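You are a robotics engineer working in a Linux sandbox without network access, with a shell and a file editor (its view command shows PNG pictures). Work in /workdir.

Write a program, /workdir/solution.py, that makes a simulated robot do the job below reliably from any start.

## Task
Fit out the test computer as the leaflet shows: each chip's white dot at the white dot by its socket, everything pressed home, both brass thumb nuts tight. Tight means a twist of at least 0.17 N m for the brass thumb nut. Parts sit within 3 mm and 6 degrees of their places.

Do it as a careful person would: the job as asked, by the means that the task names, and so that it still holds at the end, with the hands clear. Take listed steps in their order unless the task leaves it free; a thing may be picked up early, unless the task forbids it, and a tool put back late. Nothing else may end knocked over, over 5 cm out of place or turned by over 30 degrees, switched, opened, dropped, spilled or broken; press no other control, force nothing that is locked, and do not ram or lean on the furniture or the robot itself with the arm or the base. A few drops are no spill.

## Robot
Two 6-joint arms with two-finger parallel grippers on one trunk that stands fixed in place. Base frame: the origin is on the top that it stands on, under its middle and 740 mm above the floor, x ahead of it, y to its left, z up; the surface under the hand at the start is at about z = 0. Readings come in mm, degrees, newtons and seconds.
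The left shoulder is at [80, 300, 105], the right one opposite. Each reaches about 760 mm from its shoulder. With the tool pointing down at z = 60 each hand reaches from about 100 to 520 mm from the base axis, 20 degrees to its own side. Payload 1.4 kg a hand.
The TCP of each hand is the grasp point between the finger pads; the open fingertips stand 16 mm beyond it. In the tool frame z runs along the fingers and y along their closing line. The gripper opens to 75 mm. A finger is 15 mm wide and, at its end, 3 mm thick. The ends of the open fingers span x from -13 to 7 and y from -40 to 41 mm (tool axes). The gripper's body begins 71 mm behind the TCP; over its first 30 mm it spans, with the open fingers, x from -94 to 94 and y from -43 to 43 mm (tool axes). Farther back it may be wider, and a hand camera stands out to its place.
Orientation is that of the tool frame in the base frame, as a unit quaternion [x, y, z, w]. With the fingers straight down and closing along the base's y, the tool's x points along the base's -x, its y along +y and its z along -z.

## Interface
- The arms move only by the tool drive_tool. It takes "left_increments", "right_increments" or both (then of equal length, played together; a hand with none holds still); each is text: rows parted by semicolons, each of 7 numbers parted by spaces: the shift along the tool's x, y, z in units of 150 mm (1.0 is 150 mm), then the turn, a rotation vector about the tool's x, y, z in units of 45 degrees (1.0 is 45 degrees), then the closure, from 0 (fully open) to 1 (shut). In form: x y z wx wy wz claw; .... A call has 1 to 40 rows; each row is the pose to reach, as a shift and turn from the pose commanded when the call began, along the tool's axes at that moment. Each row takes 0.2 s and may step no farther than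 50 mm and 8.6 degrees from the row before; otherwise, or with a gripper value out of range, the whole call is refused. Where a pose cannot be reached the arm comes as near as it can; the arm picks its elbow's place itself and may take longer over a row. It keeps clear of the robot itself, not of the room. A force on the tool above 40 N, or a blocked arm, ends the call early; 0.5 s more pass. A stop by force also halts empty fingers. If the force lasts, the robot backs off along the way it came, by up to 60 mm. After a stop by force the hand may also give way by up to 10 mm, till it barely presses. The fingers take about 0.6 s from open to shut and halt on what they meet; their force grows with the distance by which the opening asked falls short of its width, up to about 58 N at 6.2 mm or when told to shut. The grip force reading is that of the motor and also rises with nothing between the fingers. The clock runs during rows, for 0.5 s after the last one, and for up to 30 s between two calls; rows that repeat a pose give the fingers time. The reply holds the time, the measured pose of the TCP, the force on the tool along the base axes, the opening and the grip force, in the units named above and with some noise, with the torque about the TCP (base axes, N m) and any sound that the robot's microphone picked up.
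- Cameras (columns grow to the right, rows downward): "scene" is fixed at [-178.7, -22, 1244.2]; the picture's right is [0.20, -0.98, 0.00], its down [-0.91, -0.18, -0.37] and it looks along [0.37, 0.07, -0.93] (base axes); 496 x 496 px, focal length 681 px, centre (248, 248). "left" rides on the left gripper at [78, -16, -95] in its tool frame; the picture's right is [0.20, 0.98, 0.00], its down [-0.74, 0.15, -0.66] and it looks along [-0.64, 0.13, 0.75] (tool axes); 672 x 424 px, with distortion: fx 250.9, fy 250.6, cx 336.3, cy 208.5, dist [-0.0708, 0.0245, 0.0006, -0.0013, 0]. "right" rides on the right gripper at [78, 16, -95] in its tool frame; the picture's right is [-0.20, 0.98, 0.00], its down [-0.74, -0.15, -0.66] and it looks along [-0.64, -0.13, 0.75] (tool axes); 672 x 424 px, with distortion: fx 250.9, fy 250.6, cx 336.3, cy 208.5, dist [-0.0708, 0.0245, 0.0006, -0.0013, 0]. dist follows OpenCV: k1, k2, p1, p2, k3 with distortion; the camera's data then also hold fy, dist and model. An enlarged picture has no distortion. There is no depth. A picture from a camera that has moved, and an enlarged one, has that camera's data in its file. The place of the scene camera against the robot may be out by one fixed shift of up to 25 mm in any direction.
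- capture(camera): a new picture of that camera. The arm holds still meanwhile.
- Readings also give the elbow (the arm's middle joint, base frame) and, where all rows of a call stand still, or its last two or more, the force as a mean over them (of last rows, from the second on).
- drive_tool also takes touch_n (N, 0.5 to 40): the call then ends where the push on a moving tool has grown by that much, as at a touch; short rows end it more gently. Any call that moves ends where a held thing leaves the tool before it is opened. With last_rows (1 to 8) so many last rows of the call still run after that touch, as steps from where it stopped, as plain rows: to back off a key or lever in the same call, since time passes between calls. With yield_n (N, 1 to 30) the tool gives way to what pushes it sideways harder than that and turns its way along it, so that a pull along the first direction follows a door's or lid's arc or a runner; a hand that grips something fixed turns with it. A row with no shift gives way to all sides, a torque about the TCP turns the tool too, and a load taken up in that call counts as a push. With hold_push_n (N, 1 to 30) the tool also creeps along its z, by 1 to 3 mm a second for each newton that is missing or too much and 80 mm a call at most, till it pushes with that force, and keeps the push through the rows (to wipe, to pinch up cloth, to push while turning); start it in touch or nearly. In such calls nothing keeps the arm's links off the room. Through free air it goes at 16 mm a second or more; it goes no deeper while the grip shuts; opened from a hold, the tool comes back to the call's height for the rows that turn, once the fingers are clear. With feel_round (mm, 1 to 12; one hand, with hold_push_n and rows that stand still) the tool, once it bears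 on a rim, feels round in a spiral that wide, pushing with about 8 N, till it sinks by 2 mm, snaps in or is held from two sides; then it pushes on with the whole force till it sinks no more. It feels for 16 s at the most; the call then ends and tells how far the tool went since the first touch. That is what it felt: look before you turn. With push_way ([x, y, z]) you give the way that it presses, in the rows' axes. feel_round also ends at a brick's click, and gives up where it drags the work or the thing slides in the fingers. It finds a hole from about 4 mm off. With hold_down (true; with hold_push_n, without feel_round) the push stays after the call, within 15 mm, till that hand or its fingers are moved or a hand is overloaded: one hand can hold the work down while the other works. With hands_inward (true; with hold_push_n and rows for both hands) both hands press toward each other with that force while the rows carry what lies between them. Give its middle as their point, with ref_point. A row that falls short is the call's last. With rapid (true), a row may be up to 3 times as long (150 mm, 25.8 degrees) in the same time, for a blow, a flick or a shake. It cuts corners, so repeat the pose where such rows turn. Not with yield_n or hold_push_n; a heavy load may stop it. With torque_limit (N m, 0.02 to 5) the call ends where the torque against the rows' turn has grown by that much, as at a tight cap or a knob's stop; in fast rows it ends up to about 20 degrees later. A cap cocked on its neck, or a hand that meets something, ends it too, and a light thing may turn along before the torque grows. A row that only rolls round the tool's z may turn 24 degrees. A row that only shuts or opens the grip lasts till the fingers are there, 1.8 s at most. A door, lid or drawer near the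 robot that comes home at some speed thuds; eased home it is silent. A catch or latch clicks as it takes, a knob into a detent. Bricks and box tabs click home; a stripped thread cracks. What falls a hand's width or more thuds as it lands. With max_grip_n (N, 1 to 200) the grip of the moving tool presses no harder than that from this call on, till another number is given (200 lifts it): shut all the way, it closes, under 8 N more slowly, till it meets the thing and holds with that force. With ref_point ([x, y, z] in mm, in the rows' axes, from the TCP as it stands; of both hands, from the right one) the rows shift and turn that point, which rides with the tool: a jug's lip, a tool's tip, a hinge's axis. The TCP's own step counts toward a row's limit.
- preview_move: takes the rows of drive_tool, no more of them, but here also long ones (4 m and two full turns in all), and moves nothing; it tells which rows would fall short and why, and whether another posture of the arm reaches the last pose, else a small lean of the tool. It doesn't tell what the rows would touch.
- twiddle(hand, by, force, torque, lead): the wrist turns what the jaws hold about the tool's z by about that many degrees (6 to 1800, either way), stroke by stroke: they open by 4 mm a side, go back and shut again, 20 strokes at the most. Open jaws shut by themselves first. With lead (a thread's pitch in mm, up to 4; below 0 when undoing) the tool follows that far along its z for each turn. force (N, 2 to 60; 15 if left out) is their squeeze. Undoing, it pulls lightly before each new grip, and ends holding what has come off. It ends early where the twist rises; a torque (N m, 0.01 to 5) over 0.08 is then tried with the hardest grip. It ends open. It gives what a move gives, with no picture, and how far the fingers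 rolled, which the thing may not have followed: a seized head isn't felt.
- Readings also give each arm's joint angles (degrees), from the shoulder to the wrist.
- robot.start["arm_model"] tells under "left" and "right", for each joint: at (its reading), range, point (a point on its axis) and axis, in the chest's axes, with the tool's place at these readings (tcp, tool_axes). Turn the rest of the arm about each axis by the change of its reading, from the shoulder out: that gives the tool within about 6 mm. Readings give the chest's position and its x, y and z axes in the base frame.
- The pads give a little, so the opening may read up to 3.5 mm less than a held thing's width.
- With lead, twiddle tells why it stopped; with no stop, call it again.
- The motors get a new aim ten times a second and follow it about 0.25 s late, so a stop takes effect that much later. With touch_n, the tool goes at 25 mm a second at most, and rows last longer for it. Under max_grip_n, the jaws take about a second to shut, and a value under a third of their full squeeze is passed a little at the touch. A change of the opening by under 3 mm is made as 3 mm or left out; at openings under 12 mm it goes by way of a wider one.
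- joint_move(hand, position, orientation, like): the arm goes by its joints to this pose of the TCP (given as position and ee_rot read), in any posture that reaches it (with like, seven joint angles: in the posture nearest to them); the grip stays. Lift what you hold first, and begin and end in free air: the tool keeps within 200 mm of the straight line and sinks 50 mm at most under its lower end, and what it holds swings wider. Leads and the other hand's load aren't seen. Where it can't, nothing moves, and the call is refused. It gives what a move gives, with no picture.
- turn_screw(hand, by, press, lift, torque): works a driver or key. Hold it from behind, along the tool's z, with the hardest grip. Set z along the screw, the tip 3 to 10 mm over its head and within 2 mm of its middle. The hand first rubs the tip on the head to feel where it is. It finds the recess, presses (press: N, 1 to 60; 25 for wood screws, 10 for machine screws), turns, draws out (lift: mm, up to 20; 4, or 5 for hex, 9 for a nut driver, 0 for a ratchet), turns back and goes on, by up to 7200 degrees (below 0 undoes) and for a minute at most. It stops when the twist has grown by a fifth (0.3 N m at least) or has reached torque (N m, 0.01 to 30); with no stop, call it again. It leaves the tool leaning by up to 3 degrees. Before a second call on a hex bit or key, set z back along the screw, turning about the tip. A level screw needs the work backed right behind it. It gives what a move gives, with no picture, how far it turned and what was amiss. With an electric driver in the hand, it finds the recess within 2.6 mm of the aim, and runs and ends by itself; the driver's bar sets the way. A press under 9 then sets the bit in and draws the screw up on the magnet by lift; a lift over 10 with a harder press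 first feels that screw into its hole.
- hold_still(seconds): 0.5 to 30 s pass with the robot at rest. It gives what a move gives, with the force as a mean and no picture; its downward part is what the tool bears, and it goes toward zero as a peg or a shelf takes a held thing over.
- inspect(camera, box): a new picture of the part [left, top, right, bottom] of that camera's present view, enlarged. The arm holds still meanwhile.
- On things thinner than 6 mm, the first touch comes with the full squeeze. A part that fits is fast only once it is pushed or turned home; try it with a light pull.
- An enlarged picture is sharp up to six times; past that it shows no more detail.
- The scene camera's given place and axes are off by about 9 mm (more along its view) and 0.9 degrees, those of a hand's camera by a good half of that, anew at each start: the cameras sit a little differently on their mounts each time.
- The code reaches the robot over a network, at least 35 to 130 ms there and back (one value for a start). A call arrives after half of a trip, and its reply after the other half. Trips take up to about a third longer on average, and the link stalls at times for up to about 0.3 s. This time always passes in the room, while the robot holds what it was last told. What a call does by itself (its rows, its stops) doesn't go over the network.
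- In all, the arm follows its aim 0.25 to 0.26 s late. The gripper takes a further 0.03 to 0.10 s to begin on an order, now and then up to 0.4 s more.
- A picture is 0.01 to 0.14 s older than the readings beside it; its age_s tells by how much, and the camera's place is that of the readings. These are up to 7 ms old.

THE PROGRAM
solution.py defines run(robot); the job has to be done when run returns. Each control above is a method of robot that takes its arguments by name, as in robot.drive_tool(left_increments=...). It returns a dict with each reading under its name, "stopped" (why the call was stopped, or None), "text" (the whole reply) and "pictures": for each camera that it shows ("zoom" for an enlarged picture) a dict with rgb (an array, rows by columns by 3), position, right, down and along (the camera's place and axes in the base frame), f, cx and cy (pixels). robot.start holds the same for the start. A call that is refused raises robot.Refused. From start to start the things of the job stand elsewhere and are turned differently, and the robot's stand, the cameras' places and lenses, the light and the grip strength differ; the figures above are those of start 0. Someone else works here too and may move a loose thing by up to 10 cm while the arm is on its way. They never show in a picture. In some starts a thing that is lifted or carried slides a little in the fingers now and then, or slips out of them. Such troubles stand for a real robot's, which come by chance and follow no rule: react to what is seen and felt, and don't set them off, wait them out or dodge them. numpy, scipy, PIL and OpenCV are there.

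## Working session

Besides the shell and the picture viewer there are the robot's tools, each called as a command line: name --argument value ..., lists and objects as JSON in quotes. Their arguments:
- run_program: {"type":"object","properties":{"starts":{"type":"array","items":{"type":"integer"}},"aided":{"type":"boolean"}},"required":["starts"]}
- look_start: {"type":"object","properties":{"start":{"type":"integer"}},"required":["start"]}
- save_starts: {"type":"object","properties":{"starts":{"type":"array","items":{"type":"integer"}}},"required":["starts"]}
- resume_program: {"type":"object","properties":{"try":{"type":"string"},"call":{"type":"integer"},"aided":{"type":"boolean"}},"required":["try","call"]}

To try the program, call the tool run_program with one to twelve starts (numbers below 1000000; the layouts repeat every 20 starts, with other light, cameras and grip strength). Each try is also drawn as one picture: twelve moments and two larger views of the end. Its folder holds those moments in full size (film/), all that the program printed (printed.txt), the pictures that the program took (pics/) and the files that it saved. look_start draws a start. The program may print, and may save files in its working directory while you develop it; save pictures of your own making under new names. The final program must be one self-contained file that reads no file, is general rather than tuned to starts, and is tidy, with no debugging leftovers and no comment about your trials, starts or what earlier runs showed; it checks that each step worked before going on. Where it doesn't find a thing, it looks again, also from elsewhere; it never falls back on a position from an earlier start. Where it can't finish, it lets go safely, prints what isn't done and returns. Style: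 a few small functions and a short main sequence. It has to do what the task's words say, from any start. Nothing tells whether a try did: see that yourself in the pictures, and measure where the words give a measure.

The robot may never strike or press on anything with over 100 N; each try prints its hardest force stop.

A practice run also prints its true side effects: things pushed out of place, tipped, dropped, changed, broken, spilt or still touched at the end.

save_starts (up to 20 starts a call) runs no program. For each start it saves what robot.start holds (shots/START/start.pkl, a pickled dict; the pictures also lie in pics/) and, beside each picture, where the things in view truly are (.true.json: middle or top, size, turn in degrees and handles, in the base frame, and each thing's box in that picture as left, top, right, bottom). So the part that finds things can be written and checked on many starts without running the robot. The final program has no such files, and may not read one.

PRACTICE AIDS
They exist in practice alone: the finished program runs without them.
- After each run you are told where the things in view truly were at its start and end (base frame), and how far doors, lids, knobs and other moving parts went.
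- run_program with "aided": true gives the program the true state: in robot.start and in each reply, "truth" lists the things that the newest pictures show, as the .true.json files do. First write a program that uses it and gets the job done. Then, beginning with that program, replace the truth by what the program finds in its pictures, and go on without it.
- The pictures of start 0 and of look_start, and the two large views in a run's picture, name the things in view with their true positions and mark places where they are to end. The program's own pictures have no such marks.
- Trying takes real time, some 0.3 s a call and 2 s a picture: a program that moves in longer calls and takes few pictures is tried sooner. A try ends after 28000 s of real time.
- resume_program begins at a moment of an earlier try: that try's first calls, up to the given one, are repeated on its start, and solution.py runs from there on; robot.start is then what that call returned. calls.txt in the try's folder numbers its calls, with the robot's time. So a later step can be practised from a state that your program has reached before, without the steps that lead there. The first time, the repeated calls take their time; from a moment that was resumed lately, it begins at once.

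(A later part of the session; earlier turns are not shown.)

```bash
cd /workdir; ls; wc -l src/*.py; cat src/a_geom.py src/b_models.py
```

```text
BF.pkl
FY.pkl
__pycache__
ba.py
ba_board.py
ba_finger.py
boards.pkl
cal6.pkl
chk.py
core.py
dev.py
diag.py
ed.py
f1.txt
f2.txt
feas.py
kin.py
lab.py
mont.py
montage.py
o1.py
old
pics
res.sh
runs
shots
solution.py
src
start0
summ.py
t1.py
t10.py
t11.py
t12.py
t13.py
t14.py
t15.py
t16.py
t17.py
t18.py
t19.py
t2.py
t20.py
t21.py
t22.py
t23.py
t24.py
t25.py
t26.py
t27.py
t28.py
t29.py
t3.py
t30.py
t31.py
t32.py
t4.py
t5.py
t6.py
t7.py
t8.py
t9.py
truths.py
v
x_views.py
  118 src/a_geom.py
  138 src/b_models.py
  239 src/c_vision.py
  185 src/d_arm.py
  110 src/e_plan.py
  167 src/f_cell.py
  216 src/g_survey.py
  205 src/h_handle.py
  165 src/i_seat.py
   63 src/j_main.py
 1606 total
"""Fits out the test computer: chips, fuses, heat sink, memory, cards, clamp bar and thumb nuts.

Every thing is a small set of coloured convex solids. Poses are found by laying the edges of these
solids over a picture; the same fits calibrate the arms and steer each part into its seat.
Lengths are in mm; poses are 4 x 4 matrices in the base frame, with the table top at z = 0.
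"""
import contextlib
import functools
import itertools
from collections import Counter
from dataclasses import dataclass

import cv2
import numpy as np
from numpy.linalg import inv, norm
from scipy.optimize import least_squares
from scipy.spatial import ConvexHull
from scipy.spatial.transform import Rotation


# ---------------------------------------------------------------- poses

def pose(at=(0, 0, 0), turn=(0, 0, 0)):
    """The pose with this origin, turned by this rotation vector (degrees)."""
    matrix = np.eye(4)
    matrix[:3, :3] = cv2.Rodrigues(np.radians(np.array(turn, float)))[0]
    matrix[:3, 3] = at
    return matrix


def flat(x, y, z=0.0, yaw=0.0):
    return pose((x, y, z), (0, 0, yaw))


def turn_of(matrix):
    return Rotation.from_matrix(matrix[:3, :3]).as_rotvec(degrees=True)


def heading(vector):
    return np.degrees(np.arctan2(vector[1], vector[0]))


def carry(matrix, points):
    return np.asarray(points, float) @ matrix[:3, :3].T + matrix[:3, 3]


def between(a, b, share):
    step = inv(a) @ b
    return a @ pose(share * step[:3, 3], share * turn_of(step))


def raised(matrix, height):
    return flat(0, 0, height) @ matrix


def gap(a, b):
    """Shift and turn from pose a to pose b, along the base axes."""
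    return np.r_[b[:3, 3] - a[:3, 3], turn_of(b @ inv(a))]


def nudged(matrix, step):
    """The pose shifted and turned about its own origin, along the base axes."""
    moved = pose(turn=step[3:]) @ matrix
    moved[:3, 3] = matrix[:3, 3] + step[:3]
    return moved


# ---------------------------------------------------------------- shapes

def box(x, y, low, high, length, width, paint):
    return np.array([(x + i * length / 2, y + j * width / 2, z)
                     for i in (-1, 1) for j in (-1, 1) for z in (low, high)]), paint


def drum(x, y, low, high, across, paint, sides=16):
    angles = np.arange(sides) * 2 * np.pi / sides
    return np.array([(x + across / 2 * np.cos(a), y + across / 2 * np.sin(a), z)
                     for a in angles for z in (low, high)]), paint


class Shape:
    """Convex solids, held as their planes and as points along their edges."""

    def __init__(self, solids, spacing=1.0):
        self.corners = [corners for corners, _ in solids]
        self.paints = np.array([paint for _, paint in solids], float)
        self.bounds = np.array([(c.min(0), c.max(0)) for c in self.corners])
        self.planes, samples = [], []
        for index, corners in enumerate(self.corners):
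            hull = ConvexHull(corners)
            self.planes.append(np.unique(hull.equations.round(5), axis=0))
            for facet, side in np.argwhere(hull.neighbors > np.arange(len(hull.neighbors))[:, None]):
                one, other = hull.equations[[facet, hull.neighbors[facet, side]]]
                if one[:3] @ other[:3] < 0.9999:
                    a, b = corners[np.delete(hull.simplices[facet], side)]
                    count = int(norm(b - a) / spacing + 0.6)
                    samples += [np.r_[a + (b - a) * (k + 0.5) / count, (b - a) / norm(b - a), one, other, index]
                                for k in range(count)]
        samples = np.random.default_rng(0).permutation(samples)
        self.points, self.tangents, self.faces = samples[:, :3], samples[:, 3:6], samples[:, 6:14].reshape(-1, 2, 4)
        self.owner = samples[:, 14].astype(int)


def skin(solids, spacing):
    """Points all over these solids, about that far apart."""
    points = []
    for corners, _ in solids:
        for a, b, c in corners[ConvexHull(corners).simplices]:
            count = int(2 * max(norm(b - a), norm(c - a), norm(c - b)) / spacing) + 1
            points += [a + ((b - a) * i + (c - a) * j) / count for i in range(count + 1) for j in range(count + 1 - i)]
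    points = np.array(points)
    return points[np.unique(np.rint(points / spacing), axis=0, return_index=True)[1]]


@dataclass(eq=False)
class Thing:
    shape: Shape
    pose: np.ndarray


# A paint is red, green, blue and shine. Shiny faces may look light or dark; vague ones give no edges.
TABLE, GREEN, BLACK, WHITE = (200, 190, 160, 0), (45, 125, 80, 0), (50, 50, 52, 0), (230, 228, 220, 0)
GREY, SLATE, MAUVE, PLUM = (165, 168, 172, 0), (85, 92, 105, 0), (108, 102, 106, 0), (108, 68, 96, 0)
RED, YELLOW, BLUE, VIOLET = (180, 50, 45, 0), (205, 165, 45, 0), (54, 78, 145, 0), (145, 60, 165, 0)
BRASS, STEEL, VAGUE = (170, 125, 40, 1), (170, 170, 168, 1), (np.nan, np.nan, np.nan, 0)

PCB = 13.6
SOCKETS = [(-88, -38, 53), (-16, -38, 53), (46, -38, 38), (97, -38, 38), (-92, -78, 33)]
POSTS = [(-55, 95), (-55, -3)]
BOARD = Shape(
    [box(0, 0, 12, PCB, 246, 202, GREEN), box(0, 0, 0, 8, 254, 210, SLATE)]
    + [box(x, y, PCB, 18.7, length, 19.4, BLACK) for x, y, length in SOCKETS]
    + [drum(x - length / 2 - 3.8, y, PCB, PCB + 0.1, 5.2, WHITE) for x, y, length in SOCKETS]
    + [box(x, -76, PCB, 23, 22, 8, BLACK) for x in (-26, 16)]
    + [box(68, 14 + 24 * k, PCB, 21.5, 92.3, 7.6, WHITE) for k in range(4)]
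    + [box(-55, 20 + 26 * k, PCB, 25.4, 78, 9, BLACK) for k in range(3)]
    + [box(-8, 20 + 26 * k, PCB, PCB + 0.1, 10, 8, colour) for k, colour in enumerate((BLUE, YELLOW, RED))]
    + [box(x, y, PCB, 16, 19, 6, BLACK) for x, y in
       ((-100, -12), (-18, -14), (14, -14), (52, -14), (92, -14), (56, -66), (56, -80))]
    + [drum(x, y, PCB, 25, 8, BLUE) for x, y in ((88, -68), (102, -68), (95, -82))]
    + [drum(*post, PCB, 86, 10, (120, 115, 35, 1), 6) for post in POSTS]
    + [drum(*post, 86, 101, 5.8, STEEL) for post in POSTS], 1.2)

WALL, LEAFLET, NEIGHBOUR = -420, 203, 385
ROOM = Shape([box(WALL - 200, 0, -1, 900, 400, 1600, WHITE), box(NEIGHBOUR + 300, 30, 0, 55, 600, 400, WHITE)]
             + [box(0, LEAFLET + 200 + 10 * k, 0, 19 * (k + 1), 440, 400, WHITE) for k in range(15)], 100)
STANDS = Shape([drum(0, 0, 0, 90, 96, BLACK), drum(0, 0, 0, 900, 56, BLACK)] + [box(58, y, 0, 3, 72, 200, BLACK) for y in (-300, 300)]
               + [drum(60, y, 0, 140, 84, BLACK) for y in (-300, 300)], 100)

# Cuts through a finger, from its tip up: z, front and back x, inner y, outer y at the front and at the back.
FINGER_CUTS = [(16, 7, -5.1, 0, 2.9, 2.3), (-10.6, 6.8, -28.4, 0.8, 7.7, 2.3),
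               (-49.9, 6.8, -63.9, 3.3, 24, 24), (-60, 5.1, -97, 4.7, 24.1, 24.1)]


def finger(side):
    cuts = [[(front, side * inner, z), (back, side * inner, z), (front, side * thick, z), (back, side * thin, z)]
            for z, front, back, inner, thick, thin in FINGER_CUTS]
    return [(np.array(low + high), BLACK) for low, high in zip(cuts, cuts[1:])]


PALM = [box(-42, 0, -100, -66, 106, 92, VAGUE)]
WRIST = [drum(-44, 0, -170, -100, 60, BLACK, 8), box(40, 0, -126, -112, 110, 44, BLACK), box(86, 0, -127, -94, 32, 56, BLACK)]
FINGERS = {side: Shape(finger(side)) for side in (-1, 1)}
PALM_SHAPE = Shape([box(-42, 0, -100, -57, 112, 140, VAGUE)], 20)
CLUTTER = Shape([box(0, -60, 0, 28, 800, 520, GREY), box(255, 30, 0, 78, 210, 260, GREY)], 100)

TRAY = Shape([box(0, 4, 0, 6, 123, 201, GREY)] + [box(0, -71 + 45 * k, 6, 14, 120, 12.4, BLACK) for k in range(3)]
             + [box(x, 63, 6, 13, 22, 7, GREY) for x in (-28, 28)], 1.5)
RACK = Shape([box(0, 0, 0, 6, 124, 223, GREY)] + [box(0, -95 + 28 * k, 6, 15, 96, 8, GREY) for k in range(4)]
             + [box(0, 25 + 34 * k, 6, 21, 108, 10, GREY) for k in range(3)], 1.5)


@dataclass(eq=False)
class Kind:
    """A kind of part, standing on z = 0; it is gripped across y."""
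    name: str
    solids: list
    bite: float             # height of the fingertips when it is gripped
    depth: float = 0.0      # how far it sinks into its seat
    offsets: tuple = (0,)   # where along x it may be gripped
    turns: tuple = (0,)     # the ways round it may go
    push: float = 0.0       # the force that takes it home

    def __post_init__(self):
        self.shape, self.skin = Shape(self.solids, 0.7), skin(self.solids, 2.5)
        self.height = self.shape.bounds[:, 1, 2].max()
        gripped = self.shape.bounds[self.shape.bounds[:, 1, 2] > self.bite, :, :2].reshape(-1, 2)
        (self.length, self.width), self.middle = np.ptp(gripped, axis=0), (gripped.min(0) + gripped.max(0)) / 2


def chip(name, length, top, paint, *marks):
    solids = [box(0, 0, 2.5, top, length, 13.7, paint), drum(3.4 - length / 2, 0, top, top + 0.05, 5.2, WHITE), *marks]
    pins = [box(0, y, 0, 6, length - 1.5, 1, VAGUE) for y in (-7.4, 7.4)]
    return Kind(name, solids + pins, 3.8, 2.5, (0, -length / 5, length / 5), push=18)


def card(name, paint):
    chips = [box(x, -2.1, z - 4.4, z + 4.4, length, 2.6, VAGUE)
             for x, z, length in ((-26, 39, 34), (21, 39, 19), (-30, 23, 19), (-2, 23, 19), (28, 23, 24))]
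    solids = [box(0, 0, 7.2, 68, 100, 1.6, paint), box(0, 0, 0, 7.2, 68, 1.6, VAGUE)]
    return Kind(name, solids + chips, 50, 7.2, (0, -15, 15, -30, 30), push=26)


def rounded(length, width, radius, height, paint):
    corners = [drum(i * (length / 2 - radius), j * (width / 2 - radius), 0, height, 2 * radius, paint)[0] for i in (-1, 1) for j in (-1, 1)]
    return np.concatenate(corners), paint


PROCESSOR, VIDEO = chip("processor", 50.6, 7.6, BLACK), chip("video chip", 50.6, 7.6, PLUM)
ROM = chip("ROM", 35.3, 7.6, MAUVE, drum(-4.1, 0, 7.6, 7.65, 7.5, (165, 180, 190, 0)))
CLOCK = chip("clock chip", 30.2, 12.6, BLUE)
CHIPS = PROCESSOR, VIDEO, ROM, CLOCK
FUSE = Kind("fuse", [box(0, 0, 6.4, 16.7, 4.1, 18, VIOLET), box(0, 0, 16.7, 18.7, 5.1, 19.1, VIOLET)]
            + [box(0, y, 0, 6.4, 0.7, 5.4, STEEL) for y in (-4.9, 4.9)], 15, 6.4, turns=(0, 180), push=20)
FUSE_HEAD = flat(0, 0, 17.7)
LIE = pose((0, 0, 2.55), (0, -87.2, 0)) @ inv(FUSE_HEAD)
LYING_FUSE = Kind("fuse", [(carry(LIE, corners), paint) for corners, paint in FUSE.solids], 0.3)
SINK = Kind("heat sink", [box(0, 0, 3.7, 4.9, 53.7, 19, STEEL), box(0, 0, 0, 3.7, 53.8, 19.1, VAGUE)]
            + [box(0, 3.52 * (k - 2.5), 4.9, 12.9, 53.7, 1.4, STEEL) for k in range(6)], 3, 1.6, (0, -10, 10), (0, 180), 18)
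MEMORY = Kind("memory module", [box(0, 0, 5.2, 24.5, 89, 1.3, GREEN), box(0, 0, 0, 5.2, 74, 1.3, VAGUE)]
              + [box(10.64 * (k - 3.5), -1.9, 9.4, 22.4, 7.5, 2.5, BLACK) for k in range(8)], 11, 5.2, (0, -15, 15), push=22)
CARDS = card("red card", RED), card("yellow card", YELLOW), card("blue card", BLUE)
BAR = Kind("clamp bar", [rounded(118, 18, 4, 7.8, BLACK)] + [drum(x, 0, 7.8, 7.85, 7, (90, 85, 70, 1)) for x in (-49, 49)],
           1.5, 15, (0, -15, 15), (0, 180))
NUT = Kind("thumb nut", [drum(0, 0, 4.7, 13, 22, BRASS, 24), drum(0, 0, 0, 4.7, 11.4, BRASS), drum(0, 0, 13, 13.05, 6.4, (60, 45, 20, 1))],
           4.5, 7, turns=tuple(range(0, 360, 20)))

# What goes where on the board, in the leaflet's order.
SEATS = ([(kind, flat(x, y, 16.2)) for kind, (x, y, _) in zip((PROCESSOR, VIDEO, ROM, ROM, CLOCK), SOCKETS)]
         + [(FUSE, flat(x, -76, 16.3, 90)) for x in (-26, 16)] + [(SINK, flat(-16, -38, 22.3))]
         + [(MEMORY, flat(68, 14 + 24 * k, 16.3)) for k in (3, 2, 1, 0)]
         + [(kind, flat(-55, 72 - 26 * k, 18.2)) for k, kind in enumerate(CARDS)]
         + [(BAR, flat(-55, 46, 86.4, 90))] + [(NUT, flat(*post, 94.2)) for post in POSTS])

# Where parts may stand in the holders.
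STRIPS = [flat(x, -71 + 45 * k, 11.5, turn) for k in range(3) for x in (-36, -12, 12, 36) for turn in (0, 180)]
MEMORY_SLOTS = [pose((0, -95 + 28 * k, 7.5), (2, 0, 0)) for k in range(4)]
CARD_SLOTS = [pose((0, 25 + 34 * k, 7.5), (1.5, 0, 0)) for k in range(3)]
STOCK = {TRAY: list(itertools.product(CHIPS, STRIPS)),
         RACK: [*itertools.product([MEMORY], MEMORY_SLOTS), *itertools.product(CARDS, CARD_SLOTS)]}
PLAY = {TRAY: (5, 0.5, 0.1, 0.2, 0.2, 1), RACK: (0.7, 0.3, 0.1, 1, 0.1, 0.3)}
COVER = {TRAY: Shape([box(x, y, 14, 19, length, 16, VAGUE) for x, y, length in ((-40, -71, 36), (33, -71, 50), (-34, -26, 36), (34, -26, 30), (-8, 19, 50))], 20),
         RACK: Shape([(carry(slot, kind.shape.corners[0]), VAGUE) for kind, slot in STOCK[RACK]], 20)}


@dataclass(eq=False)
class Part:
    kind: Kind
    pose: np.ndarray
    holder: Thing = None            # tray or rack, or the board once it is seated
    seen_from: np.ndarray = None    # the camera's place, as long as it has been seen from there only
    in_hand: np.ndarray = None

    @property
    def shape(self):
        return self.kind.shape
```

```bash
cd /workdir; cat src/d_arm.py src/e_plan.py
```

```text
# ---------------------------------------------------------------- the arms

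class Trouble(Exception):
    """A step did not work."""


class Lost(Trouble):
    """A thing is not where it was thought to be."""

    def __init__(self, thing):
        super().__init__(f"the {thing.kind.name if isinstance(thing, Part) else 'board, tray or rack'} is not where it was")
        self.thing = thing


SHOULDER, UPPER_ARM, FOREARM, ELBOW_BEND, WRIST_DROP, HAND = (20, 105), 264.0, 252.3, 13.72, 73.9, (44.05, 0, 166.1)
JOINTS = [0, 1, 3, 4, 5, 6]
OPENING = 75.0
FRICTION = np.array([0.17, 0.33, 0.25, 0.25, 0.3, 0.2])
STIFFNESS = np.array([85, 85, 85, 10, 10, 10]) * 1e3


def reachable(joints):
    if np.isnan(joints).any():
        raise Trouble("a place is out of reach")
    return joints


class Arm:
    """An arm with its hand camera. Poses that go in and out are true ones, as far as it is calibrated."""

    def __init__(self, robot, side):
        self.robot, self.side = robot, side
        model = robot.start["arm_model"][side]
        self.foot = complex(*model["point"][0][:2])
        self.limits = np.array(model["range"])[JOINTS]
        self.offsets, self.camera_error, self.calibrated = np.zeros(6), np.eye(4), False
        self.opening, self.held, self.lag, self.tint, self.drift = OPENING, None, np.zeros(6), 1.0, np.eye(4)
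        self.read(robot.start)
        self.told = self.forward(self.joints)
        self.lens = Picture(robot.start["pictures"][side])
        self.nominal_mount = inv(self.told) @ self.lens.pose

    def links(self, joints):
        """Elbow, wrist, centre of the hand's joints and the motor beside it, for each set of joint angles."""
        swing, upper, fore, pitch = np.radians(np.moveaxis(joints, -1, 0)[:4])
        spans = [UPPER_ARM * np.exp(1j * upper), FOREARM * np.exp(1j * (upper + fore - np.radians(ELBOW_BEND))),
                 WRIST_DROP * np.exp(1j * (upper + fore + pitch)), -65j * np.exp(1j * (upper + fore + pitch))]
        plane = SHOULDER[1] + 1j * SHOULDER[0] + np.cumsum(spans, 0)
        ground = self.foot + plane.imag * np.exp(-1j * swing)
        return np.stack([ground.real, ground.imag, plane.real], -1)

    def forward(self, joints):
        q = np.reshape(joints, (-1, 6))
        turn = (Rotation.from_euler("ZY", np.c_[-q[:, 0], q[:, 1:4].sum(1)], degrees=True)
                * Rotation.from_euler("XZ", np.c_[90 - q[:, 4], -q[:, 5]], degrees=True))
        tools = np.tile(np.eye(4), (len(q), 1, 1))
        tools[:, :3, :3], tools[:, :3, 3] = turn.as_matrix(), self.links(q)[2] + turn.apply(HAND)
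        return tools.reshape(np.shape(joints)[:-1] + (4, 4))

    def inverse(self, tools):
        """Joint angles for each tool pose; NaN where it is too far away."""
        t = np.reshape(tools, (-1, 4, 4))
        centre = t[:, :3, 3] - t[:, :3, :3] @ HAND
        ground = centre[:, 0] + 1j * centre[:, 1] - self.foot
        turn = Rotation.from_rotvec(np.outer(-np.angle(ground), (0, 0, 1))) * Rotation.from_matrix(t[:, :3, :3])
        pitch, yaw, roll = turn.as_euler("YXZ").T
        pitch %= 2 * np.pi
        span = centre[:, 2] - SHOULDER[1] + 1j * (abs(ground) - SHOULDER[0]) - WRIST_DROP * np.exp(1j * pitch)
        with np.errstate(invalid="ignore"):
            bend = np.arccos((abs(span) ** 2 - UPPER_ARM ** 2 - FOREARM ** 2) / (2 * UPPER_ARM * FOREARM))
            upper = np.angle(span / (UPPER_ARM + FOREARM * np.exp(1j * bend)))
        q = np.degrees([-np.angle(ground), upper, bend, pitch - upper - bend, -yaw, -roll]).T
        return (q + (0, 0, ELBOW_BEND, -ELBOW_BEND, 90, 0)).reshape(np.shape(tools)[:-2] + (6,))

    def slack(self, joints):
        """Degrees left to the nearest limit, for true joint angles."""
        read = joints - self.offsets
        left = np.minimum(read - self.limits[:, 0], self.limits[:, 1] - read).min(-1)
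        return np.nan_to_num(np.minimum(left, joints[..., 2] - 2 * ELBOW_BEND), nan=-90)

    @property
    def tool(self):
        return self.drift @ self.forward(self.joints + self.offsets)

    def aim(self, tool):
        """What the motors read when the tool truly has this pose, near the present one."""
        return reachable(self.inverse(inv(self.drift) @ tool)) - self.offsets

    @property
    def mount(self):
        return self.nominal_mount @ self.camera_error

    def read(self, reply):
        tool = pose(reply[f"{self.side}_position"], Rotation.from_quat(reply[f"{self.side}_ee_rot"]).as_rotvec(degrees=True))
        self.joints, self.width = self.inverse(tool), reply[f"{self.side}_grip_width"]
        self.force, self.reply = np.array(reply[f"{self.side}_force"]), reply

    def drive(self, path, **options):
        """Plays a path of joint angles, as the motors read them. Tells whether it ran to its end."""
        tools = self.forward(np.array(path))
        for first in range(0, len(tools), 40):
            steps = inv(self.told) @ tools[first:first + 40]
            rows = [np.r_[step[:3, 3] / 150, turn_of(step) / 45, 1 - self.opening / OPENING] for step in steps]
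            text = ";".join(" ".join(f"{value:.5f}" for value in row) for row in rows)
            self.read(self.robot.drive_tool(**{f"{self.side}_increments": text}, **options))
            self.told = self.told @ steps[-1]
            if self.reply["stopped"] or "out of reach" in self.reply["text"]:
                self.told = self.forward(self.joints)
                return False
        return True

    def sweep(self, stops, stride=35.0):
        """Rows that go by the joints from the present command through these stops, with a pause at each."""
        path = [self.inverse(self.told)]
        for stop in stops:
            for count in itertools.count(1):
                rows = np.linspace(path[-1], stop, count + 1)
                tools = self.forward(rows)
                turns = Rotation.from_matrix((inv(tools[:-1]) @ tools[1:])[:, :3, :3]).magnitude()
                if norm(np.diff(tools[:, :3, 3], axis=0), axis=1).max() < stride and np.degrees(turns.max()) < 7.5:
                    break
            path += [*rows[1:], stop]
        return path[1:]

    def slide(self, shift, stride=4.0, **options):
        """Moves the command in a straight line by this shift."""
        count = int(norm(shift) / stride) + 1
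        line = [pose(np.multiply(shift, k / count)) @ self.told for k in [*range(1, count + 1), count]]
        return self.drive(reachable(self.inverse(line)), **options)

    def follow(self, tools, **options):
        """Goes through these poses, which lie near the present one and near each other."""
        stops = self.aim(np.array(tools)) + self.lag
        return self.drive(self.sweep(stops[:1], 4) + [*stops[1:], stops[-1]], **options)

    def strain(self, force, point):
        """By how much each joint has to be told beyond its place to exert this force at this point of the tool."""
        places = self.forward(self.joints + self.offsets + np.r_[np.zeros((1, 6)), 1e-3 * np.eye(6)]) @ np.r_[point, 1]
        return np.degrees(np.degrees((places[1:, :3] - places[0, :3]) / 1e-3) @ force / STIFFNESS)

    def press(self, force, point):
        """Pushes straight down at this point of the tool, and eases off again."""
        rest = self.inverse(self.told)
        self.drive(self.sweep([rest + self.strain((0, 0, -force), point)], 4))
        self.drive(self.sweep([rest], 10))

    def grip(self, opening, force=200):
        self.opening = float(np.clip(opening, 0, OPENING))
        self.drive([self.inverse(self.told)] * 6, max_grip_n=force)

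    def settle(self, tool, points=((0, 0, 16),), within=0.6, tries=5, rise=5):
        """Comes down onto a pose, again and again till these points of the tool are within so much of their places.

        Each joint always arrives from the same side, so that its friction can be made up for."""
        goal = self.aim(tool)
        lifted = self.aim(raised(tool, rise)) - goal
        side = np.where(lifted > (0.05, 0.2, 0.05, 0.05, 0.05, 0.05), 1, -1)
        run_up = side * np.maximum(abs(lifted), 2 * FRICTION + (0.2, 0.6, 0.4, 0.3, 0.2, 0.2))
        for attempt in range(tries):
            aim = goal + self.lag - side * FRICTION
            if not self.drive(self.sweep([aim + run_up]) + [aim + run_up * share for share in (0.6, 0.3, 0.1, 0, 0)]):
                raise Trouble("the hand met something")
            self.lag = np.clip(self.lag + 0.6 * (goal - self.joints), -1.5, 1.5)
            miss = carry(self.tool, points) - carry(tool, points)
            if norm(miss * (1, 1, 0.4), axis=1).max() < within * (1 + 0.1 * attempt):
                return

    def look(self, points):
        """An enlarged picture of these points."""
        self.lens.pose = self.tool @ self.mount
        return self.true_view(self.robot.inspect(camera=self.side, box=self.lens.frame(points))["pictures"]["zoom"])

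    def true_view(self, data):
        picture = Picture(data, self.tint)
        picture.pose = self.tool @ inv(self.forward(self.joints)) @ picture.given @ self.camera_error
        return picture

    def fingers(self, tool):
        return [Thing(FINGERS[side], tool @ flat(0, side * max(0.495 * self.width - 0.08, 0))) for side in (-1, 1)]

    def hand(self, picture):
        tool = picture.pose @ inv(self.mount)
        return self.fingers(tool) + [Thing(PALM_SHAPE, tool)]


# ---------------------------------------------------------------- keeping clear

MARGINS = np.array([1, 4, 12, 42])
MAP_CORNER, MAP_SIZE = np.array([-300, -700]), (1100, 1700)
TUCKED = (-20, 85, 70)
PARKED = np.array([0, *TUCKED, 90, 0.0])
TIP_SKIN = {side: skin(finger(side)[:1], 2) for side in (-1, 1)}
FINGER_SKIN = {side: skin(finger(side)[1:], 7) for side in (-1, 1)}
BODY_SKIN = skin(PALM + WRIST, 8)


class Relief:
    """The height of whatever stands on the table, widened by each of the margins."""

    def __init__(self, things):
        solids = [carry(thing.pose, corners) for thing in things for corners in thing.shape.corners]
        heights = np.zeros(MAP_SIZE, np.float32)
        for corners in sorted(solids, key=lambda corners: corners[:, 2].max()):
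            outline = cv2.convexHull(np.rint(16 * (corners[:, :2] - MAP_CORNER)[:, ::-1]).astype(np.int32))
            cv2.fillConvexPoly(heights, outline, corners[:, 2].max(), shift=4)
        self.maps = np.array([cv2.dilate(heights, np.ones((2 * m - 1,) * 2, np.uint8)) + m - 1 for m in MARGINS])

    def intrusion(self, points, level):
        """How deep the deepest of each set of points lies within the margin of that level."""
        x, y = np.moveaxis(np.clip(np.rint(points[..., :2] - MAP_CORNER).astype(int), 0, np.subtract(MAP_SIZE, 1)), -1, 0)
        return np.maximum(self.maps[level, x, y] - points[..., 2], 0).max(-1)


def distance(points, a, b):
    """From the nearest of each set of points to the line from a to b."""
    share = np.clip(((points - a) * (b - a)).sum(-1) / ((b - a) ** 2).sum(-1), 0, 1)
    return norm(points - a - share[..., None] * (b - a), axis=-1).min(-1)


def intrusion(arm, joints, relief, opening, load=None, wide=False):
    """For each set of true joint angles: how deep hand, load or arm reach into the relief, or into the room
    that is kept round this arm's base and round the other arm, which is parked."""
    tools, (elbow, wrist, centre, motor) = arm.forward(joints), arm.links(joints)
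    tips, rest = (np.concatenate([part[side] + (0, side * opening / 2, 0) for side in (-1, 1)]) for part in (TIP_SKIN, FINGER_SKIN))
    fine = tips if load is None else np.r_[tips, load]
    depth = 0
    for points, level in ((fine, 0), (np.r_[rest, BODY_SKIN], 1)):
        placed = points @ tools[:, :3, :3].transpose(0, 2, 1) + tools[:, None, :3, 3]
        depth = np.maximum(depth, relief.intrusion(placed, np.where(wide, 2, level)[..., None]))
    hand, bones = placed[:, ::3], np.stack([*np.linspace(elbow, wrist, 5), centre, motor], 1)
    foot, hip = np.array([(arm.foot.real, arm.foot.imag, z) for z in (0, SHOULDER[1])])
    depths = [depth, relief.intrusion(bones, 3), 78 - distance(hand, foot, hip), 50 - distance(hand, hip, elbow[:, None])]
    other = np.array([foot, hip, *arm.links(PARKED)[:3], *carry(arm.forward(PARKED), [(40, 0, -100), (0, 0, 0)])]) * (1, -1, 1)
    for a, b in zip(other, other[1:]):
        depths += [78 - distance(hand[:, ::4], a, b), 120 - distance(bones, a, b)]
    return np.max(depths, 0)


def above(arm, joints, height):
    """The posture that lifts the tool by this height, as nearly as the joints allow."""
    higher = arm.inverse(raised(arm.forward(joints), height))
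    if np.isnan(higher).any():
        higher = joints - (0, height / 8, 0, 0, 0, 0)
    return np.clip(higher, arm.limits[:, 0] + arm.offsets + 2, arm.limits[:, 1] + arm.offsets - 2)


def detours(arm, joints):
    """Ways out from a posture, each a list of stops: straight up, then folded back, swung aside or tucked in high."""
    ways = []
    for higher in [joints] + [above(arm, joints, height) for height in (25, 60, 110)]:
        ways += [[higher], [higher, higher - (0, 12, 0, 0, 0, 0)], [higher, np.r_[joints[0], TUCKED, joints[4:]]]]
    aside = [[higher, higher + (swing, 0, 0, 0, 0, 0), np.r_[joints[0] + swing, TUCKED, joints[4:]]] for swing in (-25, 25)]
    return ways + aside + [[higher, np.r_[joints[0], TUCKED, 90, 0]]]


def route(arm, goal, relief, load=None):
    """Stops, as true joint angles, on a clear way to the goal."""
    start = arm.joints + arm.offsets
    ends = arm.forward(np.array([start, goal]))[:, :3, 3]

    @functools.cache
    def fault(a, b):
        joints = np.linspace(a, b, int(abs(np.subtract(b, a) * (1, 1, 1, 0.6, 0.5, 0.4)).max() / 1.5) + 2)
        away = norm(arm.forward(joints)[:, None, :3, 3] - ends, axis=2).min(1)
        return np.minimum(intrusion(arm, joints, relief, max(arm.width, arm.opening), load, away > 45), 4)[away > 6].sum()

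    ways = [[start, *out, *back[::-1], goal] for out in detours(arm, start) for back in detours(arm, goal)]
    least, best = 8 + 8 * min(intrusion(arm, start[None], relief, arm.width, load, True)[0], 4), None
    for way in sorted(ways, key=lambda way: abs(np.diff(way, axis=0))[:, :4].max(1).sum()):
        legs = [(tuple(a), tuple(b)) for a, b in zip(way, way[1:]) if abs(b - a).max() > 1e-6]
        if all(total < least for total in itertools.accumulate(fault(*leg) for leg in legs)):
            least, best = sum(fault(*leg) for leg in legs), [np.array(b) for _, b in legs]
            if least == 0:
                break
    if best is None:
        raise Trouble("there is no clear way")
    return best or [goal]


def viewpoints(arm, target, distances, relief):
    """True joint angles from which the camera sees the target above the fingers, and how steeply it then looks."""
    sight = arm.mount[:3, :3] @ (0, -0.25, 1)
    sight /= norm(sight)
    tools, steepness = [], []
    for bearing, dip, bank, distance in itertools.product(range(0, 360, 20), (40, 55, 70, 85), (-20, 0, 20), distances):
        tool = flat(0, 0, 0, bearing) @ pose(turn=(bank, 0, 0)) @ pose(turn=(0, 180 + dip - 63, 0))
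        tool[:3, 3] = target - tool[:3, :3] @ (arm.mount[:3, 3] + distance * sight)
        tools.append(tool)
        steepness.append(-tool[2, :3] @ sight)
    joints = arm.inverse(np.array(tools))
    rows = np.flatnonzero(arm.slack(joints) > 4)
    rows = rows[intrusion(arm, joints[rows], relief, OPENING, wide=True) == 0] if len(rows) else rows
    return joints[rows], np.array(steepness)[rows]
```

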